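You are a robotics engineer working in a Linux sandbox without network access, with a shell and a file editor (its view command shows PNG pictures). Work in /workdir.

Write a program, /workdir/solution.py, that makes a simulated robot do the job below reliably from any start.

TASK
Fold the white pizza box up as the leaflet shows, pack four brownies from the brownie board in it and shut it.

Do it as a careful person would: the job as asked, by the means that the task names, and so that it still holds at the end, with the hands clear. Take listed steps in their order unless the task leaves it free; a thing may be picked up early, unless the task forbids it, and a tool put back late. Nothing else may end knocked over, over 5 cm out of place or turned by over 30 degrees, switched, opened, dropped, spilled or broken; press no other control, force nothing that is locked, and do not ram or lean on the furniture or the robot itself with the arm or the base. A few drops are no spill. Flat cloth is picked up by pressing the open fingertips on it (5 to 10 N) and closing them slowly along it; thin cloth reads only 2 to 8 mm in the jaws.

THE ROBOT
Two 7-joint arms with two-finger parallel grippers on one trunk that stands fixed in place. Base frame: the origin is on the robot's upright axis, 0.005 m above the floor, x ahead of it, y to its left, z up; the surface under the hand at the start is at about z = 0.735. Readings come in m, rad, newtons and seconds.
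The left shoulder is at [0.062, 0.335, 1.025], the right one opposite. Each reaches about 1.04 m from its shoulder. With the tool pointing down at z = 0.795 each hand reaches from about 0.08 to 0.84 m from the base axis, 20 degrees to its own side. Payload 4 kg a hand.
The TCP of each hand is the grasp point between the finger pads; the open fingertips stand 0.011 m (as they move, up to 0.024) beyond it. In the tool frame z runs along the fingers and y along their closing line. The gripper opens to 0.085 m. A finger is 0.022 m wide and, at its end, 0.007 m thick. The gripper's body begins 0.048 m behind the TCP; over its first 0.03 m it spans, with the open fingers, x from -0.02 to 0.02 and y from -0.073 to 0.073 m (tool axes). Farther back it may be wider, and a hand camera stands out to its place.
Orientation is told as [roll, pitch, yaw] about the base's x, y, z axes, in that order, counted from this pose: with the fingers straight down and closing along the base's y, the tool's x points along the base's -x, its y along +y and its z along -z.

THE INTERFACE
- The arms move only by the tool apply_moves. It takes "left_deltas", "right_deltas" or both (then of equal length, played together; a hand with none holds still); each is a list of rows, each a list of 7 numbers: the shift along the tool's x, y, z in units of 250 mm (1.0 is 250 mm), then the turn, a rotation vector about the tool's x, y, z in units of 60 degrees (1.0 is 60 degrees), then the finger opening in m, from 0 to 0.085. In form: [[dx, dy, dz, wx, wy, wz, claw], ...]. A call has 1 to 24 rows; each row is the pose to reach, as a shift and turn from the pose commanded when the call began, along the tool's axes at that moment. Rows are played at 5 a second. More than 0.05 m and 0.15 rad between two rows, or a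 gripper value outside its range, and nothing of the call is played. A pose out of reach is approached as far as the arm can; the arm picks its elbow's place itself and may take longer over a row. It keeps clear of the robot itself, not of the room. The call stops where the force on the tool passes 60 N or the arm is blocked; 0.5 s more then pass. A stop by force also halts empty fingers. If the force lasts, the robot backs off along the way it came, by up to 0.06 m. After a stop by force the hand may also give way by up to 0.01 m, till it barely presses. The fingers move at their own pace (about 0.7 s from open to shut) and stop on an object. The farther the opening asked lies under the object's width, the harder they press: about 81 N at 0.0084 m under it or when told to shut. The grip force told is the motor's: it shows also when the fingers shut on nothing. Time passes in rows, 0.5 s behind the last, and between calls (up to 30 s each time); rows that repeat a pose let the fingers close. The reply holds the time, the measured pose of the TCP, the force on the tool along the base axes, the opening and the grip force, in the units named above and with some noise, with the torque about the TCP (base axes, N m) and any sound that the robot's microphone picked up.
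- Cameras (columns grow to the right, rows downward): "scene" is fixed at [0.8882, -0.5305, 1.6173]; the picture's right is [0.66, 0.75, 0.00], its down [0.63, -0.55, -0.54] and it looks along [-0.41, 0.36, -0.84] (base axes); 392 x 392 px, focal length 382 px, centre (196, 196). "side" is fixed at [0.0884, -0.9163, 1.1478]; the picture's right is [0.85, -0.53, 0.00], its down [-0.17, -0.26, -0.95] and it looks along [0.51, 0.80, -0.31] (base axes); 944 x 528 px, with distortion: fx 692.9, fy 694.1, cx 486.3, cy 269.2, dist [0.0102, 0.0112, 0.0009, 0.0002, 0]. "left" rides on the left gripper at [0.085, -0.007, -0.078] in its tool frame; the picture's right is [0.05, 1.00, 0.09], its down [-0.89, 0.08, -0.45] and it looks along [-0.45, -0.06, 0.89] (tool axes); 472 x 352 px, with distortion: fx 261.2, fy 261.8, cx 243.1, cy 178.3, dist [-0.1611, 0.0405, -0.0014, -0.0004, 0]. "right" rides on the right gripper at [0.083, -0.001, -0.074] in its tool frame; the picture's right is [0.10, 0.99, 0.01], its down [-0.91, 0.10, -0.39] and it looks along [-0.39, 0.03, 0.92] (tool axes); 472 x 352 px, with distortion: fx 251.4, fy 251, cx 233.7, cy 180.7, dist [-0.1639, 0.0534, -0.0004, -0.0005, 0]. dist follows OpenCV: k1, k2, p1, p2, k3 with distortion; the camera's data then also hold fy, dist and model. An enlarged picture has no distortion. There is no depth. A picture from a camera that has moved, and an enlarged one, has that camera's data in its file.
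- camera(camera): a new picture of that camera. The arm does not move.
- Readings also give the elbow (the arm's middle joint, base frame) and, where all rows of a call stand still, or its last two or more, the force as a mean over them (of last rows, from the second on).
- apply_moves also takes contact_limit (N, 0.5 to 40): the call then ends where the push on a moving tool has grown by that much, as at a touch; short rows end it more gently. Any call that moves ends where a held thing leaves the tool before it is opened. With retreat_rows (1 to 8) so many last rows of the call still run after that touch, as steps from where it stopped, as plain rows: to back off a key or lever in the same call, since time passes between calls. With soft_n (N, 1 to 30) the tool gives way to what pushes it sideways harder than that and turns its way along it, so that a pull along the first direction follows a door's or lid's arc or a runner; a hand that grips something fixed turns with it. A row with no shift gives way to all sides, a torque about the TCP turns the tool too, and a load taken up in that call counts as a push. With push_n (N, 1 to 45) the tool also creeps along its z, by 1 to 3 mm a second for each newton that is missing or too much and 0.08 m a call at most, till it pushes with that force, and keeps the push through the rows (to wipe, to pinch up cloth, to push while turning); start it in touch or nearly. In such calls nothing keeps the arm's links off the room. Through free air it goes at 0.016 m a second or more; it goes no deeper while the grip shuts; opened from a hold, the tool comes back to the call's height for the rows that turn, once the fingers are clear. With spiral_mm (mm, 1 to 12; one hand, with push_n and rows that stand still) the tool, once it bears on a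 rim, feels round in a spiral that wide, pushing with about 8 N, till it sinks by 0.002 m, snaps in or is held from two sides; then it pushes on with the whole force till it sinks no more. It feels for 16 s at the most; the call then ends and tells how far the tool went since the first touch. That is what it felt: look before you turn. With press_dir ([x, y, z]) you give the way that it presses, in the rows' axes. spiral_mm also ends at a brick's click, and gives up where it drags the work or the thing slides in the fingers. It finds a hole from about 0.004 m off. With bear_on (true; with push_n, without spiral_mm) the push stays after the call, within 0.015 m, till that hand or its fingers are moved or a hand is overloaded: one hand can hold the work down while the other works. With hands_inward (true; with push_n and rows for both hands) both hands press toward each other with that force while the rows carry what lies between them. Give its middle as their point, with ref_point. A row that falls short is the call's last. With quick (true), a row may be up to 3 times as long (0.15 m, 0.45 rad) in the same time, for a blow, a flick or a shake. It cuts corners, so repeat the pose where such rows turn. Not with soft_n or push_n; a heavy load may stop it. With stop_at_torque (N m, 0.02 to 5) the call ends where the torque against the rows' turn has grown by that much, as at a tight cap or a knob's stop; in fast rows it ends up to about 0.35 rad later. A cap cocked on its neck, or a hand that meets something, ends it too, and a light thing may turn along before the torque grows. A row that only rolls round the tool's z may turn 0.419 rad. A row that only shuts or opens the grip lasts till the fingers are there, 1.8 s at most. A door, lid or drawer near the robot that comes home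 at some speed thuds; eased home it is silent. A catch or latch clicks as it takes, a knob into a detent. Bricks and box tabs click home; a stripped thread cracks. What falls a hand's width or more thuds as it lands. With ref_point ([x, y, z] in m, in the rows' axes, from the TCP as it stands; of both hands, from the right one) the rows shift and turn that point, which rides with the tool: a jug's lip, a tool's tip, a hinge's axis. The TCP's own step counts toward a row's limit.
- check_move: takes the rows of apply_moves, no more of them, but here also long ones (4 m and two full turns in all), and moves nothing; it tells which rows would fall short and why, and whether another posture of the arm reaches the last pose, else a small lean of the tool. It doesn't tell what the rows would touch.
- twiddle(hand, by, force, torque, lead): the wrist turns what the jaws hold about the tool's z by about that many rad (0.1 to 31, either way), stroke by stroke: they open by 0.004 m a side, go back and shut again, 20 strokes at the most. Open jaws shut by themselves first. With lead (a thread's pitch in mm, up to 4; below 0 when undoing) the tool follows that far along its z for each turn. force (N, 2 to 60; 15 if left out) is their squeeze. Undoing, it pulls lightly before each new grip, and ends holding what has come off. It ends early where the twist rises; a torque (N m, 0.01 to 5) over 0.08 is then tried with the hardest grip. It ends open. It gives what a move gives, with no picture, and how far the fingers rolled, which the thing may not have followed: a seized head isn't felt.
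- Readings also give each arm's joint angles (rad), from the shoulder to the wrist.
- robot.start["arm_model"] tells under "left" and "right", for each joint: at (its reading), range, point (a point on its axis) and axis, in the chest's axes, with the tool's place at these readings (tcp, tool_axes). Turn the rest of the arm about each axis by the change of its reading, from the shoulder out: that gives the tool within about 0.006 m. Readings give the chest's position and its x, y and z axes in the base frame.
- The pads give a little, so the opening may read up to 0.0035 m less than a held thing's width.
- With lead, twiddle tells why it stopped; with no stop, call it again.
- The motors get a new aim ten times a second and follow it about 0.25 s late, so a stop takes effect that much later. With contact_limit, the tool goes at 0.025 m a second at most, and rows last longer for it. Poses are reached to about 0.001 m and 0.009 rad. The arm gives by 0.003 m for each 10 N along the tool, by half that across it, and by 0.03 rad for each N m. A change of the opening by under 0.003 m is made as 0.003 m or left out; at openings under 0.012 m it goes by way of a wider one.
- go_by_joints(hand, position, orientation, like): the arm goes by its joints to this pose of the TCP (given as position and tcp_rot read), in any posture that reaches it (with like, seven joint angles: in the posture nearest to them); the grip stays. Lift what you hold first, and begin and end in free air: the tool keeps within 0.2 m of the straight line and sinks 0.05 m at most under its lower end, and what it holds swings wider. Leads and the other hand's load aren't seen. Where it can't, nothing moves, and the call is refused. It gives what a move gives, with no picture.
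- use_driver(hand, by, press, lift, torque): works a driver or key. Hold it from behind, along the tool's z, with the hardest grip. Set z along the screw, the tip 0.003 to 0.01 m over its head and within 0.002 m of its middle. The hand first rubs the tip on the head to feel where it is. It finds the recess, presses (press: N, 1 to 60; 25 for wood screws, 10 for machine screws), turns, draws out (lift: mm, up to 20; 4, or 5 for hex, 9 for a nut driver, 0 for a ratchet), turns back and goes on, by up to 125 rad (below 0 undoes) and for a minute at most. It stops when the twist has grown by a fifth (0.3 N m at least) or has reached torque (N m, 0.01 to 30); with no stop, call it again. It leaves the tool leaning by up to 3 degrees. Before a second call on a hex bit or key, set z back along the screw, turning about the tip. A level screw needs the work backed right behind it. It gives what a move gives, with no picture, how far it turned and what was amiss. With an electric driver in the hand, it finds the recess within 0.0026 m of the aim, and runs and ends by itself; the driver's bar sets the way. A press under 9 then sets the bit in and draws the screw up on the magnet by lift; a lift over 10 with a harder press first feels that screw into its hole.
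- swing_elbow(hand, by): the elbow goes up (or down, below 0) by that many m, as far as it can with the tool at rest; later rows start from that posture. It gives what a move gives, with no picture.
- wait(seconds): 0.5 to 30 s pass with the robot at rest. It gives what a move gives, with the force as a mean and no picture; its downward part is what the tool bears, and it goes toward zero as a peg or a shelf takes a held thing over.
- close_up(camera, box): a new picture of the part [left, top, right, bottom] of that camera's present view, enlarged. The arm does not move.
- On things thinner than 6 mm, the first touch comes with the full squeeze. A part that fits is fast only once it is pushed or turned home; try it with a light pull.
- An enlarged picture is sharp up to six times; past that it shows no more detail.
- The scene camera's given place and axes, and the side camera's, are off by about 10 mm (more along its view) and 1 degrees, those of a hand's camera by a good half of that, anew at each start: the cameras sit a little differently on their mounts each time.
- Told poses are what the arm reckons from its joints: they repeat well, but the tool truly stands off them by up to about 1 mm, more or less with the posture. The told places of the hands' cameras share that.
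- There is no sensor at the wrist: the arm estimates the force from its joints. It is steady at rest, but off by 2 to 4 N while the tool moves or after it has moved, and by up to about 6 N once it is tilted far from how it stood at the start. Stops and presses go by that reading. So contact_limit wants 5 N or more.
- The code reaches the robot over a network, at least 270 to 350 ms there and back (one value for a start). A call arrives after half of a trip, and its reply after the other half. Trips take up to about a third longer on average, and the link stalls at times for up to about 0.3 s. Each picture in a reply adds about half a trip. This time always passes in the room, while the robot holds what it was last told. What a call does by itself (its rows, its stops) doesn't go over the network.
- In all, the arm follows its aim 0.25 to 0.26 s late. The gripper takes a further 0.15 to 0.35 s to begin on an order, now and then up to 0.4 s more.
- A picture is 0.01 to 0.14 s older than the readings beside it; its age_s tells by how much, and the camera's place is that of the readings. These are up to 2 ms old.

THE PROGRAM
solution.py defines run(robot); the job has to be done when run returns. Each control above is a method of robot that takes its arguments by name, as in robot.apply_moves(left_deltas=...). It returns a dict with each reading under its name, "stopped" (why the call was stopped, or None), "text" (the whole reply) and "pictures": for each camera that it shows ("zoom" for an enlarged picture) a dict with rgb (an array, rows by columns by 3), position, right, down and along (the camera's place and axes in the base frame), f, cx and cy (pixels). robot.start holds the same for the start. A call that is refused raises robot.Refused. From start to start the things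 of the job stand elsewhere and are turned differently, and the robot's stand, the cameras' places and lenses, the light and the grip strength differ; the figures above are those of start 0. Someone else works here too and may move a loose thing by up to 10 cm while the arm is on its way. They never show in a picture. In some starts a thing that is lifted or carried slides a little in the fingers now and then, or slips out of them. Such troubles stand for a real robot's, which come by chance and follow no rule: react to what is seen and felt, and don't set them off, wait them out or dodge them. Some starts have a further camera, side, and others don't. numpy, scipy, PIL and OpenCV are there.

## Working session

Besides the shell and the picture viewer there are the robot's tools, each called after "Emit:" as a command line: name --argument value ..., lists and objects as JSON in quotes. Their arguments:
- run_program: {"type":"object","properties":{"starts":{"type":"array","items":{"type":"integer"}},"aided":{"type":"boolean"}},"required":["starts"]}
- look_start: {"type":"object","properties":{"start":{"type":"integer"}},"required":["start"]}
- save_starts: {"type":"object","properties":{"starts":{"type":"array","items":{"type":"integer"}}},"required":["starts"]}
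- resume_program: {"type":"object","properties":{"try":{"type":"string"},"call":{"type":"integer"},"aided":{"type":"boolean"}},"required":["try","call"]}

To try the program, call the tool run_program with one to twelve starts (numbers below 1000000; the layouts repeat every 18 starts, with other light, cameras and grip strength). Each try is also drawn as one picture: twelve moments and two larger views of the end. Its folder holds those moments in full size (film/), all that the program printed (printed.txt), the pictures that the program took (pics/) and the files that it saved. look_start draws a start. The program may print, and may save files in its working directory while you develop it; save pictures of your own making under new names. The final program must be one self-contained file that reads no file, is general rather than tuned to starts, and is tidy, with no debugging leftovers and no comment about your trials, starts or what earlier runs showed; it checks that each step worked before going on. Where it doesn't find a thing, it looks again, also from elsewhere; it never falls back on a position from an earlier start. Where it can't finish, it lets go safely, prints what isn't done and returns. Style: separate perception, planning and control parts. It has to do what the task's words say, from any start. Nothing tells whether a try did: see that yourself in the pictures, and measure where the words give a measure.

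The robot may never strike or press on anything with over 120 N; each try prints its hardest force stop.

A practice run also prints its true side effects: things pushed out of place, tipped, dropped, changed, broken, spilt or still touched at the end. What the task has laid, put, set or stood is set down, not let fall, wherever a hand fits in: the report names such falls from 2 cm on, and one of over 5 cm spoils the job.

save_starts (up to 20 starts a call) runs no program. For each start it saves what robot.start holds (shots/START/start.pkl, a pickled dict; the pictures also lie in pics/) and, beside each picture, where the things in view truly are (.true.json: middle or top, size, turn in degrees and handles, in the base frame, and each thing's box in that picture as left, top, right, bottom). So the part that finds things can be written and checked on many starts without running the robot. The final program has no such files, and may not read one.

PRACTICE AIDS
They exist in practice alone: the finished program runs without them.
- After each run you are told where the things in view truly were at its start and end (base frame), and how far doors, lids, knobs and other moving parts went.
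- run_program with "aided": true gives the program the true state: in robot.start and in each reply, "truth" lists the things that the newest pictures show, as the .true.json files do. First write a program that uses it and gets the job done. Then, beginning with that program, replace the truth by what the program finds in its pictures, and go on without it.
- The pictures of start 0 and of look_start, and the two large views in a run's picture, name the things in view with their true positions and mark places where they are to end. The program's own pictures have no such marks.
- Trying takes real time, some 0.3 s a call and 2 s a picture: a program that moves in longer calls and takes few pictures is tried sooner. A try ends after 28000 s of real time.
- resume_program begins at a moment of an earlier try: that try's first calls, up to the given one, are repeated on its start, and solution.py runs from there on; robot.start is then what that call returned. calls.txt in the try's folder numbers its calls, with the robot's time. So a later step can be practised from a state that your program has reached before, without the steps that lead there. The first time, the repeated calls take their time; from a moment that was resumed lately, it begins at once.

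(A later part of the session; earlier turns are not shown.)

```bash
cd /workdir && cat dev/src/3_control.py dev/src/2a_planning.py
```

```text
# -------------------------------------------------------------------------- control

ELBOW_UP = [0, 0.5, 0, 1.6, 0, 1, 0]


class Arms:
    """Moves the hands through poses in the base frame, and takes pictures."""

    def __init__(self, robot):
        self.robot, self.reply = robot, robot.start
        self.commanded = {hand: self.pose(hand) for hand in HANDS}
        self.wanted = dict(self.commanded)
        self.mounts = {name: np.zeros(6) for name in ("scene",) + HANDS}
        self.heard = ""

    def pose(self, hand):
        axes = Rotation.from_euler("xyz", self.reply[hand + "_tcp_rot"]).as_matrix() @ TOOL_DOWN
        opening = float(np.clip(self.reply[hand + "_width"] * 1000, 0, 85))
        return Pose(np.array(self.reply[hand + "_position"]) * 1000, axes, opening)

    def force(self, hand):
        return np.array(self.reply[hand + "_ft_force"])

    def grip(self, hand):
        return self.reply[hand + "_grip_force"]

    def feels_grip(self, hand):
        """Whether the fingers press on something, however lightly."""
        self.readings = readings = []
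        for _ in range(5):
            self.wait(0.5)
            readings.append(self.reply[hand + "_grip_force"])
        return np.mean(readings) > 0.35

    def look(self, camera):
        picture = self.robot.camera(camera=camera)["pictures"][camera]
        return View(camera, picture, self.mounts[camera], {hand: self.pose(hand) for hand in HANDS})

    def wait(self, seconds):
        self.reply = self.robot.wait(seconds=seconds)

    def rows(self, hand, poses):
        start = self.commanded[hand]
        return [[*((pose.tcp - start.tcp) @ start.axes / 250),
                 *(Rotation.from_matrix(start.axes.T @ pose.axes).as_rotvec() / np.radians(60)),
                 float(pose.opening) / 1000] for pose in poses]

    def move(self, step=40, touch=None, **ways):
        """Leads the hands through their poses, `step` at most in a row.

        With `touch`, ends at a push of that many newtons and tells whether there was one.
        """
        paths = {hand: divided(self.commanded[hand], way, step) for hand, way in ways.items()}
        options = {"contact_limit": touch} if touch else {}
        for _ in range(max(map(len, paths.values())) + 8):
            for hand in HANDS:
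                if hand not in paths and self.wanted[hand] is not self.commanded[hand]:
                    paths[hand] = [self.wanted[hand]]
            paths = {hand: divided(self.commanded[hand], path, 45) for hand, path in paths.items()}
            count = max(map(len, paths.values()))
            paths = {hand: path + path[-1:] * (count - len(path)) for hand, path in paths.items()}
            played = self.send({hand: path[:24] for hand, path in paths.items()}, options)
            if self.reply["stopped"] and "left the tool" not in self.reply["text"]:
                self.wanted.update({hand: self.commanded[hand] for hand in (ways if touch else HANDS)})
                if touch:
                    return True
                raise Failure("an arm was stopped: %s" % self.reply["stopped"])
            if played == count:
                return False
            paths = {hand: path[played:] for hand, path in paths.items()}
        raise Failure("an arm keeps stopping")

    def send(self, paths, options):
        """Plays one call, keeps track of the commanded poses and tells how many rows are behind."""
        self.reply = self.robot.apply_moves(
            **{hand + "_deltas": self.rows(hand, path) for hand, path in paths.items()}, **options)
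        self.heard += self.reply.get("heard") or ""
        stop = re.search(r"stopped in row (\d+)", self.reply["text"])
        shortfalls = re.findall(r"(left|right) hand out of reach.*?row (\d+)", self.reply["text"])
        played = min([len(path) for path in paths.values()] + [int(row) for _, row in shortfalls])
        for hand, path in paths.items():
            self.commanded[hand] = self.wanted[hand] = path[played - 1]
        if stop or self.reply["stopped"]:
            self.commanded = {hand: self.pose(hand).opened(self.wanted[hand].opening) for hand in HANDS}
            return (int(stop.group(1)) if stop else played) - 1
        for hand, _ in shortfalls:
            aim = self.wanted[hand]
            self.commanded[hand] = self.wanted[hand] = self.pose(hand).opened(aim.opening)
            if len(divided(self.commanded[hand], [aim], 15, 0.2)) > 1:
                raise Failure("the %s hand can't reach its place" % hand)
        return played

    def play(self, hand, strokes):
        for stroke in strokes:
            self.move(stroke.step, **{hand: stroke.poses})
            if stroke.dwell:
                self.wait(stroke.dwell)

    def travel(self, **goals):
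        """Through free air, the wrists turning the way round that their joints allow."""
        self.move(**{hand: free_way(hand, self.commanded[hand], goal) for hand, goal in goals.items()})

    def rise(self, hand, level):
        """Eases any push, then goes straight up till the fingertips are at this level."""
        pose = self.commanded[hand]._replace(tcp=self.pose(hand).tcp)
        if pose.tips[2] < level - 3:
            self.move(25, **{hand: [pose, pose, pose.shifted(UP * (level - pose.tips[2]))]})

    def press(self, hand, pose, force):
        """Pushes straight down on what lies under the fingertips in this pose."""
        self.move(**{hand: [pose.shifted(6 * UP)]})
        unloaded = self.force(hand)
        missing = 0.6 * force * UP
        for _ in range(4):
            pose = pose.shifted(-arm_give(hand, pose) @ missing)
            self.move(5, **{hand: [pose]})
            missing = force * UP - (self.force(hand) - unloaded)
            if np.linalg.norm(missing) < 3.5:
                break
        if missing[2] > 0.6 * force:
            raise Failure("the %s hand finds nothing to press on" % hand)

    def unwind(self, hand, goal):
        """Goes to a pose in free air with the elbow up and the wrist in the middle of its range."""
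        try:
            self.reply = self.robot.go_by_joints(
                hand=hand, position=list(goal.tcp / 1000), like=ELBOW_UP,
                orientation=list(Rotation.from_matrix(goal.axes @ TOOL_DOWN).as_euler("xyz")))
        except self.robot.Refused:
            self.travel(**{hand: goal})
            return
        reached = self.pose(hand) if self.reply["stopped"] else goal
        self.commanded[hand] = self.wanted[hand] = reached.opened(self.wanted[hand].opening)


# ------------------------------------------------------------------------- planning

Stroke = namedtuple("Stroke", "poses step dwell", defaults=(40, 0))
SHOULDER = {"left": np.array([60.0, 335.0, 1025.0]), "right": np.array([60.0, -335.0, 1025.0])}
UPPER_ARM, FOREARM, WRIST = 421.0, 314.0, 310.0


def divided(start, poses, step, most_turn=0.14):
    """The way through the poses, cut into rows."""
    rows = []
    for pose in poses:
        rotation = Rotation.from_matrix(start.axes.T @ pose.axes).as_rotvec()
        shift = pose.tcp - start.tcp
        count = int(np.ceil(max(np.linalg.norm(shift) / step, np.linalg.norm(rotation) / most_turn, 0.5) - 1e-6))
        rows += [Pose(start.tcp + shift * k / count,
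                      start.axes @ Rotation.from_rotvec(rotation * k / count).as_matrix(), pose.opening)
                 for k in range(1, count)] + [pose]
        start = pose
    return rows


def lean_and_roll(hand, pose):
    """The hand's lean as a rotation vector, and its camera's heading, counted round from the arm's."""
    axis = np.cross(UP, -pose.axes[:, 2])
    lean = axis / max(np.linalg.norm(axis), 1e-9) * np.arccos(np.clip(-pose.axes[2, 2], -1, 1))
    camera = heading(Rotation.from_rotvec(-lean).apply(pose.axes[:, 0]))
    arm = heading(pose.tcp - WRIST * pose.axes[:, 2] - SHOULDER[hand])
    return lean, arm + wrap(camera - arm)


def free_way(hand, start, goal):
    """Poses on the straight line to the goal, on which the camera never faces its shoulder."""
    (lean0, roll0), (lean1, roll1) = lean_and_roll(hand, start), lean_and_roll(hand, goal)
    count = int(abs(roll1 - roll0) // 60) + 1
    return [Pose(start.tcp + (goal.tcp - start.tcp) * t,
                 Rotation.from_rotvec(lean0 + (lean1 - lean0) * t).as_matrix()
                 @ turn("z", roll0 + (roll1 - roll0) * t + 180) @ TOOL_DOWN, goal.opening)
            for t in np.arange(1, count) / count] + [goal]


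def elbows(hand, wrists):
    """Where the elbow stands for these wrist places, if it is as high as it can be."""
    line = wrists - SHOULDER[hand]
    length = np.linalg.norm(line, axis=-1, keepdims=True)
    way = line / length
    along = np.clip((length ** 2 + UPPER_ARM ** 2 - FOREARM ** 2) / (2 * length), -UPPER_ARM, UPPER_ARM)
    across = UP - way * way[..., 2:]
    across /= np.linalg.norm(across, axis=-1, keepdims=True)
    return SHOULDER[hand] + along * way + np.sqrt(UPPER_ARM ** 2 - along ** 2) * across


def reach_margin(hand, poses, shifts=np.zeros(3)):
    """How much reach is left at the worst of the poses, for each shift of them; a degree counts 2 mm."""
    fingers, camera = (np.array([pose.axes[:, k] for pose in poses]) for k in (2, 0))
    wrists = np.array([pose.tcp for pose in poses]) - WRIST * fingers + np.asarray(shifts)[..., None, :]
    length = np.linalg.norm(wrists - SHOULDER[hand], axis=-1)
    forearm = wrists - elbows(hand, wrists)
    forearm /= np.linalg.norm(forearm, axis=-1, keepdims=True)
    bend = np.degrees(np.arccos(np.clip((forearm * fingers).sum(axis=-1), -1, 1)))
    roll = np.degrees(np.arctan2((forearm * np.cross(fingers, camera)).sum(axis=-1), (forearm * camera).sum(axis=-1)))
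    roll_left = 172 - np.abs(roll) + 3 * np.maximum(25 - bend, 0)
    return np.min([733 - length, length - 250, 3 * (116 - bend), 2 * roll_left], axis=(0, -1))


def arm_give(hand, pose):
    """How the arm yields to a force, in mm for each newton: pushed up, it also swings outward."""
    line = pose.tips - SHOULDER[hand]
    reach, axes = np.linalg.norm(line[:2]), turn("z", heading(line))
    swing = np.clip((reach - 190) / 1200, 0.06, 0.27)
    return axes @ np.array([[0.6, 0, swing], [0, 0.6, 0], [swing, 0, 0.14 + reach / 1170]]) @ axes.T


def arm_spheres(hand, pose):
    wrist = pose.tcp - WRIST * pose.axes[:, 2]
    elbow = elbows(hand, wrist)
    links = np.vstack([np.linspace(SHOULDER[hand], elbow, 8), np.linspace(elbow, wrist, 7)])
    middles, radii = pose.spheres()
    return np.vstack([middles, links]), np.concatenate([radii, np.full(len(links), 52)])


def arm_gaps(hand, poses, other_poses):
    """The room between one arm in all these poses and the other arm in each of its own."""
    middles, radii = (np.concatenate(part) for part in zip(*(arm_spheres(hand, pose) for pose in poses)))
    others = [arm_spheres(OTHER[hand], pose) for pose in other_poses]
    return [(cdist(middles, other) - radii[:, None] - other_radii).min() + 30 for other, other_radii in others]


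def poses_of(strokes):
    return [pose for stroke in strokes for pose in stroke.poses]


def survey_poses(hand, shift):
    side, y = (1, 300) if hand == "left" else (-1, -200)
    room = Frame(shift)
    return [room.hand(560, y, 1150, 0, 85, 45, 180), room.hand(480, y, 1060, 0, 85, 10, 180),
            room.hand(460, y, 1060, side * 85, 85)]


def rest_pose(hand):
    return Frame().hand(480, 400 if hand == "left" else -250, 1020, -60 if hand == "left" else 60, 85)


def lookout_poses(spot, height):
    """Both hands over a spot, their cameras facing each other."""
    middle = Frame((np.clip(spot[0], 420, 640), np.clip(spot[1], 40, 250), spot[2]), -90)
    return {hand: middle.hand(side * 125, 0, height, outward(-side), 85, 15, outward(side))
            for hand, side in zip(HANDS, BOTH)}


def overhead_pose(spot):
    """The right hand's camera looks straight down on this spot."""
    return Frame(spot, -15).hand(0, -40, 235, 90, 85, 22, -90)


def hover_pose(hand, spot, height, swing=0.0, lean=0.0):
    """Over a spot or as near as the arm gets at ease, the camera swung out of the arm's line."""
    line = (spot - SHOULDER[hand]) * (1, 1, 0)
    length = np.linalg.norm(line)
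    x, y, _ = SHOULDER[hand] + line * np.clip(length, 400 + 330 * sind(lean), 620 + 330 * sind(lean)) / length
    return Frame((x, y, spot[2]), heading(line) + swing).hand(0, 0, height, 0, 85, lean, 180)
```

```bash
cd /workdir && cat dev/src/0_geometry.py dev/src/1b_things.py
```

```text
"""Fold the pizza box as the leaflet shows, pack four brownies in it and shut it.

Lengths are in mm and angles in degrees. The box's frame lies on the table under the
middle of its floor, with y toward the lid, x toward the right side wall and z up.
"""
import contextlib
import copy
import itertools
import re
from collections import namedtuple
from functools import partial

import cv2
import numpy as np
from scipy import ndimage
from scipy.optimize import least_squares
from scipy.spatial.distance import cdist
from scipy.spatial.transform import Rotation

# ------------------------------------------------------------------------- geometry

HANDS = ("left", "right")
OTHER = {"left": "right", "right": "left"}
BOTH = (-1, 1)
TOOL_DOWN = np.diag([-1.0, 1.0, -1.0])
UP = np.array([0.0, 0.0, 1.0])


def cosd(angle):
    return np.cos(np.radians(angle))


def sind(angle):
    return np.sin(np.radians(angle))


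def wrap(angle, period=360):
    return (angle + period / 2) % period - period / 2


def heading(vector):
    return np.degrees(np.arctan2(vector[..., 1], vector[..., 0]))


def turn(axis, angle):
    """Matrix of a turn about the axis "x", "y" or "z"."""
    i, j = {"x": (1, 2), "y": (2, 0), "z": (0, 1)}[axis]
    matrix = np.eye(3)
    matrix[i, i] = matrix[j, j] = cosd(angle)
    matrix[j, i] = sind(angle)
    matrix[i, j] = -matrix[j, i]
    return matrix


def tip_reach(opening):
    """How far the fingertips stand beyond the TCP at this opening."""
    return np.sqrt(57.15 ** 2 - (opening / 2 - 4.9) ** 2) - 32.5


class Pose(namedtuple("Pose", "tcp axes opening")):
    """Place, axes and finger opening of a hand."""

    @property
    def tips(self):
        return self.tcp + self.axes[:, 2] * tip_reach(self.opening)

    def shifted(self, by):
        return self._replace(tcp=self.tcp + by)

    def opened(self, opening):
        return self._replace(opening=opening)

    def spheres(self, body=True):
        """Middles and radii of spheres that cover the fingers, and the rest of the hand."""
        half, tip = self.opening / 2, tip_reach(self.opening)
        finger = [(half + 5, tip - 8, 14), (half + 8, tip - 28, 16), (half + 20, tip - 52, 24), (48, -66, 27)]
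        local = [(0, side * y, z, r) for y, z, r in finger for side in (-1, 1)]
        if body:
            local += [(0, 0, -z, 52) for z in range(95, 330, 45)] + [(85, 0, -78, 32), (55, 0, -140, 48)]
        local = np.array(local, float)
        return self.tcp + local[:, :3] @ self.axes.T, local[:, 3]


class Frame:
    """An origin and axes in the base frame."""

    def __init__(self, origin=(0, 0, 0), yaw=0.0, axes=None):
        self.origin = np.array(origin, float)
        self.axes = turn("z", yaw) if axes is None else axes

    @property
    def yaw(self):
        return heading(self.axes[:, 0])

    def at(self, points):
        return self.origin + np.asarray(points, float) @ self.axes.T

    def local(self, points):
        return (np.asarray(points, float) - self.origin) @ self.axes

    def sub(self, x, y, z=0.0, yaw=0.0, axes=None):
        return Frame(self.at((x, y, z)), axes=self.axes @ (turn("z", yaw) if axes is None else axes))

    def hand(self, x, y, z, camera, opening=0.0, lean=0.0, toward=0.0, pad=None):
        """Pose with the fingertips at x, y, z and the hand's camera on the heading `camera`.

        The wrist leans by `lean` to the heading `toward`. With `pad`, the point is the
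        pad's edge of the finger on that heading instead of the middle between the fingers.
        """
        axes = self.axes @ turn("z", toward) @ turn("y", lean) @ turn("z", camera - toward + 180) @ TOOL_DOWN
        offset = np.array([0.0, 0.0, tip_reach(opening)])
        if pad is not None:
            offset[1] = np.sign(axes[:, 1] @ self.axes @ (cosd(pad), sind(pad), 0)) * opening / 2
        return Pose(self.at((x, y, z)) - axes @ offset, axes, opening)


def apart(one, other, radius=150):
    """How far two places of one thing differ, with their turn counted at this radius."""
    shift = np.linalg.norm((one.origin - other.origin)[:2])
    return shift + radius * np.radians(abs(wrap(one.yaw - other.yaw)))


class Failure(Exception):
    """A step could not be done."""


# The blank: creases and panels.
CARD = 3.0
SIDE_X, END_Y, EAR_Y, WING_X = 86.5, 76.5, 73.2, 81.7
SIDE, WALL, INNER_WALL, LID, FLAP = 43.5, 43.0, 47.5, 141.8, 35.7
RIM = 45.0

# Cut edges of the blank's right half, from the front to the back.
FRONT_CUT = [(0, -167.8), (29, -167.8), (31, -170.7), (63, -170.7), (65, -167.8), (81, -167.8), (84, -130)]
SIDE_CUT = [(90, -129.4), (118, -129.4), (128, -109), (128, -75), (130, -74),
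            (130, 74), (128, 75), (128, 104), (118, 124.2), (95, 124.2)]
LID_CUT = [(95, 131), (100.5, 135.6), (117.2, 163.6), (117.2, 243), (83, 256.8), (83, 263),
           (77.5, 263), (65.7, 298.2), (0, 298.2)]

# Cut edges of the lid's flaps, out from their creases and along them.
WING_OUTLINE = np.array([(18.8, 16.1), (35.5, 44.1), (35.5, 123.5), (1.3, 137.3)])
FLAP_OUTLINE = np.array([(1.7, -77.5), (36.9, -65.7), (36.9, 0), (36.9, 65.7), (1.7, 77.5)])


def outward(side):
    return 90 - 90 * side


def front_frame(box):
    """On the front wall's crease, with x pointing outward."""
    return box.sub(0, -END_Y, yaw=-90)


def on_inner_wall(wall, bend, along, back=1.5):
    """A point on the inner wall's back, with the front wall at one angle and the inner wall bent by another."""
    angle = wall + bend
    return (WALL * cosd(wall) + along * cosd(angle) + back * sind(angle),
            1.5 + WALL * sind(wall) + along * sind(angle) - back * cosd(angle))


def lid_frame(box, wall, slope):
    """On the lid's crease, with z up the lid and y out of its back; both angles count from lying flat."""
    return box.sub(0, END_Y + WALL * cosd(wall), 1.5 + WALL * sind(wall), axes=turn("x", slope - 90))


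def mirrored_outline(corners):
    half = np.array([(x, y, 0) for x, y in corners], float)
    half = np.vstack([np.linspace(a, b, int(np.linalg.norm(b - a) // 20) + 2)[1:] for a, b in zip(half, half[1:])])
    return np.vstack([half, half[::-1] * (-1, 1, 1)])


BLANK_OUTLINE = mirrored_outline(FRONT_CUT + SIDE_CUT + LID_CUT)
TRAY_OUTLINE = mirrored_outline([(0, -79), (90, -79), (90, 120)] + LID_CUT)


# The other things, with the range of their sides.
BROWNIE_HEIGHT, BROWNIE_SIZES = 26.0, (41, 54)
BOARD_HEIGHT, BOARD_SIZES = 12.0, (176, 226)
STAND_HEIGHT = 280.0
PAD_GIVE = 0.5


Block = namedtuple("Block", "place size")


def dark_spots(view, low, high, height):
    """Middles of brownie-sized dark patches on this level, the clearest first."""
    chart = Chart(np.array(low[:2]) - 45, np.array(high[:2]) + 45, height, 2.0)
    red, shown = chart.read(view, view.rgb[..., 0])
    red = cv2.blur(red, (3, 3))
    core = ndimage.maximum_filter(cv2.blur(np.where(shown, red, np.float32(255)), (9, 9)), 7)
    ring = [np.roll(red * shown, (round(22 * sind(a)), round(22 * cosd(a))), (0, 1)) for a in range(0, 360, 20)]
    contrast = cv2.GaussianBlur(np.log((np.percentile(ring, 40, axis=0) + 5) / (core + 5)), (0, 0), 2)
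    peaks = (contrast == ndimage.maximum_filter(contrast, 31)) & (contrast > 0.3)
    return chart.points[peaks][np.argsort(-contrast[peaks])]


def fit_block(views, foot, height, sizes, play):
    """The square block whose edges show best, standing within `play` of `foot`."""
    cell = sizes[0] / 90
    steps = np.arange(-sizes[1] / 2 - play, sizes[1] / 2 + play, cell)
    band = np.linspace(-0.4, 0.4, 15) * sizes[0]

    def edge_strength(frame):
        strength = 0
        for view, level in itertools.product(views, (0, height)):
            pixels = view.project(frame.at(np.concatenate(np.meshgrid(steps, band, level), axis=-1)))
            colours = np.array([sample(view.rgb[..., k], pixels) for k in range(3)])
            slopes = ndimage.gaussian_filter1d(colours - 0.6 * colours[2], 1.3, order=1) * view.shows(pixels)
            in_sight = (level > 0) | (np.sign(steps) * (frame.local(view.eye)[0] - steps) > 0)
            strength = strength + np.linalg.norm(np.median(slopes, axis=1), axis=0) * in_sight
        return np.sqrt(strength)

    def best_at(frame):
        strengths = np.array([edge_strength(frame), edge_strength(frame.sub(0, 0, yaw=90))])
        pairs = [strengths[:, :-span] + strengths[:, span:] for span in range(90, int(sizes[1] / cell))]
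        pair = max(pairs, key=lambda both: both.max(axis=1).sum())
        size = (len(steps) - pair.shape[1]) * cell
        return pair.max(axis=1).sum(), Block(frame.sub(*(steps[pair.argmax(axis=1)] + size / 2)), size)

    block = Block(Frame(foot), 0)
    for turns in (range(0, 90, 3), range(-4, 5)):
        block = max((best_at(block.place.sub(0, 0, yaw=by)) for by in turns), key=lambda found: found[0])[1]
    return block


def beyond_block(block, points):
    """Level distances of the points from a block, below zero within it."""
    beyond = np.abs(block.place.local(points)[..., :2]) - block.size / 2
    return np.linalg.norm(np.maximum(beyond, 0), axis=-1) + np.minimum(beyond.max(axis=-1), 0)


def within(outline, points):
    """Which of the points, in the outline's own frame, lie inside it."""
    low = outline[:, :2].min(axis=0) - 2
    columns, rows = (outline[:, :2].max(axis=0) - low + 3).astype(int)
    mask = cv2.fillPoly(np.zeros((rows, columns), np.float32), [np.round(outline[:, :2] - low).astype(np.int32)], 1)
    return sample(mask, points[..., :2] - low) > 0.5


def table_edge(points, votes, headings):
    """The line that cuts off the most cells that aren't wood, as a frame with x pointing onto the table."""
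    best = (np.inf, None)
    for angle in headings:
        depths = Frame(yaw=angle).local(points)[:, 0]
        order = np.argsort(depths)
        cut_off = np.cumsum(votes[order])
        if cut_off.min() < best[0]:
            best = (cut_off.min(), Frame(points[order[cut_off.argmin()]], angle))
    return best[1]


class Table:
    """A map of the table top: where it ends, and how far it is to the things that stand on it."""

    def __init__(self, views, blank):
        self.chart = chart = Chart((100, -700), (1100, 800), blank.origin[2], 5.0)
        card = within(BLANK_OUTLINE, blank.local(chart.points))
        near_card = ndimage.binary_dilation(card, iterations=3)
        around = ndimage.binary_dilation(near_card, iterations=12) & ~near_card
        wood, pale = np.zeros(card.shape), np.zeros(card.shape)
        for hand in HANDS:
            warmth, shown = map(np.array, zip(*(chart.read(view, view.warmth) for view in views if view.name == hand)))
            if (shown & card).sum() > 100:
                warm = warmth > (np.median(warmth[shown & card]) + np.median(warmth[shown & around])) / 2
                wood += (shown & warm).sum(axis=0)
                pale += (shown & ~warm & ~near_card).sum(axis=0)
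        votes = np.sign(wood - pale)
        near, left = chart.points[..., 0] < 520, chart.points[..., 1] > 450
        front = table_edge(chart.points[near], votes[near], range(-20, 21))
        self.edges = [front, table_edge(chart.points[left], votes[left], [front.yaw - 90])]
        far = (chart.points[..., 0] > 650) & (chart.points[..., 1] < 150) & ~near_card
        covered = ((pale > 0) | far) & (wood == 0) & (self.from_edge(chart.points) > 30)
        parts, _ = ndimage.label(ndimage.binary_opening(covered, np.ones((3, 3))))
        stand = (parts > 0) & (np.bincount(parts.ravel())[parts] * chart.cell ** 2 > 12000)
        stand[:, -1] = True
        self.to_stand = chart.cell * ndimage.distance_transform_edt(~stand)
        self.board = None

    def from_edge(self, points):
        return np.min([edge.local(points)[..., 0] for edge in self.edges], axis=0)

    def clearance(self, points):
        """Distances to the leaflet's stand, the board with its brownies and what juts over the table's left end."""
        height = points[..., 2] - self.chart.height
        stand = np.hypot(sample(self.to_stand, self.chart.cells(points)), np.maximum(height - STAND_HEIGHT, 0))
        board = np.maximum(beyond_block(self.board, points), height - BOARD_HEIGHT - BROWNIE_HEIGHT)
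        return np.min([stand, board, self.edges[1].local(points)[..., 0] - np.clip(height, 0, 80)], axis=0)


def top_patch(view, image, place, half=12):
    """The image's values where a brownie at this place has its top."""
    steps = np.linspace(-half, half, 9)
    return sample(image, view.project(place.at([(x, y, BROWNIE_HEIGHT) for x in steps for y in steps])))


def stands_out(view, place):
    """Whether a brownie's top at this place is both darker and less warm than the wood round it, as no shadow is."""
    ring = view.project(place.at([(50 * cosd(a), 50 * sind(a), BROWNIE_HEIGHT) for a in range(0, 360, 10)]))
    ring = ring[view.shows(ring)]
    return len(ring) > 0 and all(
        np.percentile(sample(image, ring), 65) - np.median(top_patch(view, image, place)) > least
        for image, least in ((np.log(view.rgb[..., 0] + 6), 0.35), (view.warmth, 0.08)))


def covers_place(view, place):
    """Whether a brownie shows in all quarters of this place: darker than wood, or less brown where it glares."""
    red = view.rgb[..., 0]
    signs = [(red, 5), (red - 0.8 * view.rgb[..., 2], 55)]
    return all(sum(np.percentile(top_patch(view, image, place.sub(11 * x, 11 * y), 8), rank)
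                   / max(np.median(image[view.clear > 0]), 20) for image, rank in signs) < 1.7
               for x in BOTH for y in BOTH)


def without_dark_things(view):
    masked, red = copy.copy(view), cv2.blur(view.rgb[..., 0], (3, 3))
    broad = ndimage.minimum_filter(ndimage.maximum_filter(red, 11), 21)
    masked.clear = view.clear * (broad > 0.55 * ndimage.maximum_filter(broad, 61))
    return masked


def find_board(views, table):
    """The board, looked for under the brownies."""
    top = table.chart.height + BOARD_HEIGHT + BROWNIE_HEIGHT
    spots = np.array([spot[:2] for view in views for spot in dark_spots(view, (200, -650), (800, 600), top)
                      if table.from_edge(spot) > 25 and stands_out(view, Frame(spot - BROWNIE_HEIGHT * UP))])
    if len(spots) < 4:
        raise Failure("the brownies aren't found")
    gaps = cdist(spots, spots)
    spots = spots[gaps[gaps.sum(axis=1).argmin()] < BOARD_SIZES[1]]
    middle = (spots.min(axis=0) + spots.max(axis=0)) / 2
    overhead = sorted(views, key=lambda view: np.linalg.norm(view.eye[:2] - middle))[:2]
    return fit_block([without_dark_things(view) for view in overhead], (*middle, table.chart.height),
                     BOARD_HEIGHT, BOARD_SIZES, 25)


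def over_tray(box, point):
    return (np.abs(box.local(point)[:2]) < (SIDE_X, END_Y)).all()


def loose_brownies(view, table, box):
    """The brownies on the board and on the table that a picture shows from nearly above."""
    level = table.chart.height
    feet = [(spot[0], spot[1], level + BOARD_HEIGHT * (beyond_block(table.board, spot) < 0))
            for spot in dark_spots(view, view.eye - 230, view.eye + 230, level + BOARD_HEIGHT / 2 + BROWNIE_HEIGHT)
            if table.from_edge(spot) > 25 and not over_tray(box, spot)]
    blocks = [fit_block([view], foot, BROWNIE_HEIGHT, BROWNIE_SIZES, 14) for foot in feet]
    return [block for block in blocks if stands_out(view, block.place)]


class TrayView(namedtuple("TrayView", "view box")):
    """A picture of the open box from above. Against one of the empty box, it tells brownies from shadows."""

    def brightness(self, spot):
        view, box = self
        patch = top_patch(view, view.blue, box.sub(spot[0], spot[1], CARD))
        return (np.percentile(patch, 70) + 5) / (np.percentile(top_patch(view, view.blue, box, 80), 90) + 5)

    def holds(self, spot, empty):
        return self.brightness(spot) < 0.6 * empty.brightness(spot)

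    def brownies(self, empty):
        view, box = self
        spots = dark_spots(view, box.origin - 110, box.origin + 110, box.origin[2] + CARD + BROWNIE_HEIGHT)
        blocks = [fit_block([view], spot - BROWNIE_HEIGHT * UP, BROWNIE_HEIGHT, BROWNIE_SIZES, 14)
                  for spot in spots if over_tray(box, spot)]
        return [block for block in blocks if self.holds(box.local(block.place.origin), empty)]
```

```bash
cd /workdir && cat dev/src/1_perception.py
```

```text
# ----------------------------------------------------------------------- perception

Edges = namedtuple("Edges", "points normals")


def edges(*parts, pitch=5.0):
    """Points along lines given as (corners, height, sides), with normals that point off the card."""
    points, normals = [], []
    for corners, height, sides in parts:
        for a, b in zip(np.array(corners[:-1], float), np.array(corners[1:], float)):
            length = np.linalg.norm(b - a)
            way = (b - a) / length
            for along, side in itertools.product(np.arange(3, length - 2.5, pitch), sides):
                x, y = a + along * way
                points.append((side * x, y, height))
                normals.append((side * way[1], -way[0], 0))
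    return Edges(np.array(points), np.array(normals))


FLAT_PARTS = {"front": (FRONT_CUT, CARD, BOTH), "lid": (LID_CUT, CARD, BOTH),
              -1: (SIDE_CUT, CARD, [-1]), 1: (SIDE_CUT, CARD, [1])}
FLAT_BLANK = edges(*FLAT_PARTS.values())
TRAY_PARTS = {"front rim": ([(0, -78.6), (80, -78.6)], RIM, BOTH), "side rims": ([(86, -68), (86, 68)], RIM, BOTH),
              "foot": ([(0, -77.5), (87.5, -77.5), (87.5, 68)], 0, BOTH)}
FRONT_RIM = edges(TRAY_PARTS["front rim"])
BACK_RIM = edges(([(80, 79), (0, 79)], RIM, BOTH))


def sample(image, pixels):
    """Values of a one-channel image between its pixels."""
    return ndimage.map_coordinates(image, [pixels[..., 1], pixels[..., 0]], order=1, mode="nearest")


class View:
    """A picture with its camera. `mount` corrects the camera's told place: a shift and a turn."""

    def __init__(self, name, picture, mount, hands):
        self.name, self.mount = name, mount
        self.rgb = np.asarray(picture["rgb"], np.float32)
        self.origin = np.array(picture["position"]) * 1000
        self.axes = np.column_stack([picture[key] for key in ("right", "down", "along")])
        self.focal = np.array([picture["f"], picture.get("fy", picture["f"])])
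        self.centre = np.array([picture["cx"], picture["cy"]]) - 0.5
        self.dist = np.array(picture.get("dist", np.zeros(5)), float)
        smooth = cv2.GaussianBlur(self.rgb, (0, 0), 0.7)
        self.blue = smooth[..., 2]
        self.grey = smooth.mean(axis=2)
        self.warmth = np.log((smooth[..., 0] + 6) / (self.blue + 6))
        self.clear = self.unhidden(hands)

    @property
    def eye(self):
        return self.origin + self.axes @ self.mount[:3]

    def camera_axes(self, mount):
        return self.axes @ Rotation.from_rotvec(np.radians(mount[3:])).as_matrix()

    def project(self, points, mount=None):
        """Pixels of points in the base frame; far off the picture for those it can't show."""
        mount = self.mount if mount is None else mount
        seen = (points - self.origin - self.axes @ mount[:3]) @ self.camera_axes(mount)
        depth = np.maximum(seen[..., 2], 1.0)
        x, y = seen[..., 0] / depth, seen[..., 1] / depth
        k1, k2, p1, p2, k3 = self.dist
        r2 = np.minimum(x * x + y * y, 2.4)
        radial = 1 + r2 * (k1 + r2 * (k2 + r2 * k3))
        skew = 2 * np.clip(p1 * y + p2 * x, -0.01, 0.01)
        bent = np.stack([x * (radial + skew) + p2 * r2, y * (radial + skew) + p1 * r2], axis=-1)
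        return bent * self.focal + self.centre

    def rays(self, pixels):
        """Unit vectors in the base frame through these pixels."""
        bent = (np.asarray(pixels, float).reshape(-1, 1, 2) - self.centre) / self.focal
        flat = cv2.undistortPoints(bent, np.eye(3), self.dist).reshape(-1, 2)
        rays = np.column_stack([flat, np.ones(len(flat))]) @ self.camera_axes(self.mount).T
        return rays / np.linalg.norm(rays, axis=1, keepdims=True)

    def on_level(self, pixels, height):
        rays = self.rays(pixels)
        return self.eye + rays * ((height - self.eye[2]) / np.minimum(rays[:, 2:], -0.05))

    def unhidden(self, hands, step=4):
        """Mask of the pixels that no hand covers."""
        rows, columns = self.grey.shape
        grid = np.stack(np.meshgrid(np.arange(step / 2, columns, step), np.arange(step / 2, rows, step)), axis=-1)
        rays = self.rays(grid)
        clear = np.ones(len(rays), bool)
        for hand, pose in hands.items():
            middles, radii = pose.spheres(body=hand != self.name)
            offsets = middles - self.eye
            along = rays @ offsets.T
            clear &= ~((along > 0) & ((offsets ** 2).sum(axis=1) - along ** 2 < radii ** 2)).any(axis=1)
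        coarse = clear.reshape(grid.shape[:2]).astype(np.float32)
        return cv2.resize(coarse, (columns, rows), interpolation=cv2.INTER_NEAREST)

    def shows(self, pixels):
        rows, columns = self.grey.shape
        within = (pixels >= 1).all(axis=-1) & (pixels < (columns - 2, rows - 2)).all(axis=-1)
        return within & (sample(self.clear, pixels) > 0.5)


class Chart:
    """A level grid of cells, on which pictures are laid out as seen from straight above."""

    def __init__(self, low, high, height, cell):
        self.low, self.height, self.cell = np.array(low[:2], float), height, cell
        x, y = np.meshgrid(np.arange(low[0], high[0], cell), np.arange(low[1], high[1], cell))
        self.points = np.stack([x, y, np.full(x.shape, float(height))], axis=-1)

    def cells(self, points):
        return (points[..., :2] - self.low) / self.cell

    def read(self, view, image):
        """The image's values on the chart, and where the view shows it."""
        pixels = view.project(self.points)
        return sample(image, pixels), view.shows(pixels)

    def paleness(self, view):
        """From -1 on wood to 1 on things as colourless as the card; 0 where nothing is seen."""
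        warmth, shown = self.read(view, view.warmth)
        if shown.sum() < 100:
            return np.zeros(shown.shape, np.float32)
        pale, wood = np.percentile(warmth[shown], (8, 85))
        step = np.clip((wood - pale) / 2, 0.08, 0.25)
        return (np.clip((pale + step - warmth) / (0.5 * step), -1, 1) * shown).astype(np.float32)


def search_shape(views, shape, low, high, table, yaws, cell=4.0, gap=7.0):
    """Rough place of card with these edges, its origin within low..high, and how well it matches."""
    reach = int(np.ceil((np.linalg.norm(shape.points[:, :2], axis=1).max() + gap) / cell)) + 1
    levels = []
    for level in np.unique(shape.points[:, 2]):
        chart = Chart(np.array(low) - reach * cell, np.array(high) + reach * cell, table + level, cell)
        pale = np.clip(sum(chart.paleness(view) for view in views), -1, 1)
        levels.append((shape.points[:, 2] == level, cv2.GaussianBlur(pale, (0, 0), 0.8)))
    best = (-np.inf, None)
    for yaw in yaws:
        score = 0
        for chosen, pale in levels:
            stencil = np.zeros((2 * reach + 1, 2 * reach + 1), np.float32)
            for side in (1, -1):
                spots = (shape.points[chosen] - side * gap * shape.normals[chosen]) @ turn("z", yaw).T
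                column, row = (np.round(spots[:, :2] / cell).astype(int) + reach).T
                np.add.at(stencil, (row, column), side / (2 * len(shape.points)))
            score = score + cv2.matchTemplate(pale, stencil, cv2.TM_CCORR)
        row, column = np.unravel_index(score.argmax(), score.shape)
        if score[row, column] > best[0]:
            best = (score[row, column], Frame((low[0] + column * cell, low[1] + row * cell, table), yaw))
    return best[1], best[0]


Sighting = namedtuple("Sighting", "view points pixels normals scale lengthwise found")


def sight_edges(view, shape, place, leeway):
    """Where the picture shows the card ending, within `leeway` of each expected edge point."""
    pixels = view.project(place.at(shape.points))
    tangents = view.project(place.at(shape.points + np.cross(UP, shape.normals))) - pixels
    normals = tangents[:, ::-1] * (1, -1) / (np.linalg.norm(tangents, axis=1, keepdims=True) + 1e-9)
    scale = ((view.project(place.at(shape.points + shape.normals)) - pixels) * normals).sum(axis=1)
    normals, scale = normals * np.sign(scale)[:, None], np.abs(scale)
    span = np.clip(leeway * scale, 2, 30)
    ends = (span + 3)[:, None] * normals
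    heights, outside = shape.points[:, 2], ((place.local(view.eye) - shape.points) * shape.normals).sum(axis=1)
    against_table = (heights == CARD) | ((heights > CARD) == (outside < 10))
    usable = against_table & view.shows(pixels - ends) & view.shows(pixels + ends) & (scale > 0.15)
    points, pixels, normals, scale, span = (v[usable] for v in (shape.points, pixels, normals, scale, span))

    steps = np.arange(-36, 36.1, 0.5)
    lines = pixels[:, None] + steps[None, :, None] * normals[:, None]
    beside = normals[:, None, ::-1] * (1, -1)
    blue, warmth = (np.mean([sample(image, lines + k * beside) for k in (-1.5, 0, 1.5)], axis=0)
                    for image in (view.blue, view.warmth))
    drop = np.roll(blue, 1, axis=1) - np.roll(blue, -1, axis=1)
    warming = np.roll(warmth, -7, axis=1) - np.roll(warmth, 5, axis=1)
    merit = drop * np.clip(warming / 0.15, 0, 1) * (np.abs(steps) <= span[:, None])
    merit *= (drop >= np.roll(drop, 1, axis=1)) & (drop > np.roll(drop, -1, axis=1))
    line, best = np.arange(len(points)), merit.argmax(axis=1)
    before, peak, after = (drop[line, best + k] for k in (-1, 0, 1))
    offset = steps[best] + 0.25 * (after - before) / np.maximum(2 * peak - before - after, 1e-6)
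    found = merit[line, best] > 0.04 * blue[line, best]
    return Sighting(view, points[found], (pixels + offset[:, None] * normals)[found], normals[found],
                    scale[found], np.abs(shape.normals[usable, 0]) > 0.7, found)


def misfit(sighting, place, mount=None):
    """Distances in pixels between the sighted edges and those of card at this place."""
    expected = sighting.view.project(place.at(sighting.points), mount)
    return ((sighting.pixels - expected) * sighting.normals).sum(axis=1)


MOUNT_DOUBT = np.array([6, 6, 9, 0.7, 0.7, 0.7])


def fit_shape(views, shape, place, leeways=(8, 4, 2.5), table_doubt=0.01, calibrate=False):
    """Exact place of card with these edges, and the share of them, lengthwise and across, that agree.

    The table's height may give by about `table_doubt`. With `calibrate`, the cameras'
    mounts are fitted too and are corrected in place.
    """
    mounts = {view.name: view.mount for view in views} if calibrate else {}
    table = place.origin[2]

    def unpack(values):
        return Frame(values[:3], values[3]), dict(zip(mounts, values[4:].reshape(-1, 6)))

    def errors(values):
        frame, tried = unpack(values)
        off = np.concatenate([misfit(s, frame, tried.get(s.view.name)) for s in sightings])
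        off = np.sign(off) * slack * np.sqrt(np.log1p((off / slack) ** 2))
        return np.concatenate([off, [(values[2] - table) / table_doubt], (values[:4] - start[:4]) / 30]
                              + [mount / MOUNT_DOUBT for mount in tried.values()])

    for leeway in leeways:
        sightings = [sight_edges(view, shape, place, leeway) for view in views]
        slack = leeway / 4
        start = np.concatenate([place.origin, [place.yaw], *mounts.values()])
        place, fitted = unpack(least_squares(errors, start, x_scale="jac", max_nfev=25).x)
        for name, mount in fitted.items():
            mounts[name][:] = mount
    sought = np.concatenate([s.lengthwise for s in sightings])
    agreeing = np.concatenate([s.lengthwise[s.found][np.abs(misfit(s, place)) < np.maximum(1.2, 2 * s.scale)]
                               for s in sightings])
    return place, min((agreeing == way).sum() / max((sought == way).sum(), 15) for way in (False, True))


def share_seen(views, shape, place, leeway):
    """The share of the edges in sight that lie where they are expected."""
    found = np.concatenate([sight_edges(view, shape, place, leeway).found for view in views])
    return found.sum() / max(len(found), 10)


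def edge_contrast(view, frame, ends):
    """How clearly the view shows a cut edge between these ends, on card that faces the frame's x."""
    contrasts = []
    for face in (-CARD / 2, CARD / 2):
        pixels = view.project(np.linspace(*frame.sub(face, 0).at(ends), 15))
        across = (pixels[-1] - pixels[0])[::-1] * (1, -1)
        across *= 1.2 / np.linalg.norm(across)
        step = np.log((sample(view.blue, pixels + across) + 10) / (sample(view.blue, pixels - across) + 10))
        contrasts.append(abs(np.median(step * view.shows(pixels))))
    return max(contrasts)


def side_angle(views, box, side):
    """The angle at which a side wall's cut edge shows best."""
    def clarity(angle):
        ends = [(side * (SIDE_X + SIDE * cosd(angle)), y, 1.5 + SIDE * sind(angle)) for y in (-65, 65)]
        return sum(np.sqrt(edge_contrast(view, box, ends)) for view in views)

    return max(range(0, 130, 2), key=clarity)


def cut_clarity(view, starts, ends, inside):
    """How clearly card ends, turning darker and browner, on lines between these points. It lies toward `inside`."""
    pixels = view.project(np.linspace(starts, ends, 11))
    across = (pixels[-1] - pixels[0])[..., ::-1] * (1, -1)
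    across *= ((view.project(inside) - pixels[5]) * across).sum(axis=-1, keepdims=True)
    across *= 1.6 / (np.linalg.norm(across, axis=-1, keepdims=True) + 1e-9)
    whiteness = np.log(view.blue + 10) - 2 * view.warmth
    step = (sample(whiteness, pixels + across) - sample(whiteness, pixels - across)) * view.shows(pixels)
    return np.sqrt(np.clip(np.median(step, axis=0), 0.1, None))


def front_angles(views, box):
    """The angles of the front wall and of its inner wall at which their cut edges show best."""
    wall, bend = np.mgrid[0:57:1.5, 0:112:1.5].reshape(2, -1)

    def spot(y, along, share=1.0):
        x, z = on_inner_wall(wall, bend, along, -1.5)
        return front_frame(box).at(np.column_stack([share * x, np.full(len(x), y), share * z]))

    lines = [(spot(-28, INNER_WALL), spot(28, INNER_WALL), spot(0, 35))]
    for side in BOTH:
        lines += [(spot(33 * side, INNER_WALL + 3), spot(61 * side, INNER_WALL + 3), spot(47 * side, 35)),
                  (spot(81 * side, 44), spot(84 * side, 12), spot(70 * side, 28)),
                  (spot(85 * side, 0), spot(85 * side, 0, 0.3), spot(70 * side, 0, 0.6))]
    best = sum(cut_clarity(view, *line) for view in views for line in lines).argmax()
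    return wall[best], bend[best]


def ear_contrast(views, box, side, end):
    """How clearly an ear's cut edge shows anywhere about square to its standing side wall."""
    walls = [box.sub(side * SIDE_X, end * EAR_Y, 1.5, axes=turn("y", side * lean)) for lean in range(-1, 15, 3)]
    return max(edge_contrast(view, wall.sub(0, 0, yaw=side * end * angle), [(0, end * 14, 41), (0, end * 33, 41)])
               for view, wall, angle in itertools.product(views, walls, range(63, 112, 3)))


def fold_clarity(views, crease, outline, angles):
    """How clearly a flap's cut edges show at each of these angles. The flat flap lies along the crease's x."""
    angles = np.asarray(angles, float)[:, None]
    along, normal = (cosd(a) * crease.axes[:, 0] + sind(a) * crease.axes[:, 2] for a in (angles, angles + 90))
    clarity = 0
    for view in views:
        face = crease.origin + normal * CARD / 2 * np.sign(normal @ (view.eye - crease.origin))[:, None]
        corners = [face + x * along + y * crease.axes[:, 1] for x, y in outline]
        clarity += sum(cut_clarity(view, a, b, np.mean(corners, axis=0)) for a, b in zip(corners, corners[1:]))
    return clarity


Lid = namedtuple("Lid", "wall slope flap wings")


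def lid_angles(views, box):
    """The angles of the open lid and its three flaps at which their cut edges show best."""
    angles = np.arange(-6, 115, 2)

    def best_at(wall, slope):
        lid = lid_frame(box, wall, slope).sub(0, 0, axes=turn("x", 90))
        flaps = [(lid.sub(0, LID, yaw=90), FLAP_OUTLINE)]
        flaps += [(lid.sub(side * WING_X, 0, yaw=outward(side)), WING_OUTLINE * (1, side)) for side in BOTH]
        clarity = np.array([fold_clarity(views, *flap, angles) for flap in flaps])
        flap, *wings = angles[clarity.argmax(axis=1)]
        return clarity.max(axis=1).sum(), Lid(wall, slope, flap, dict(zip(BOTH, wings)))

    fits = (best_at(wall, wall + bend) for wall in range(0, 43, 3) for bend in np.arange(0.7 * wall, 52, 1.5))
    return max(fits, key=lambda fit: fit[0])[1]
```

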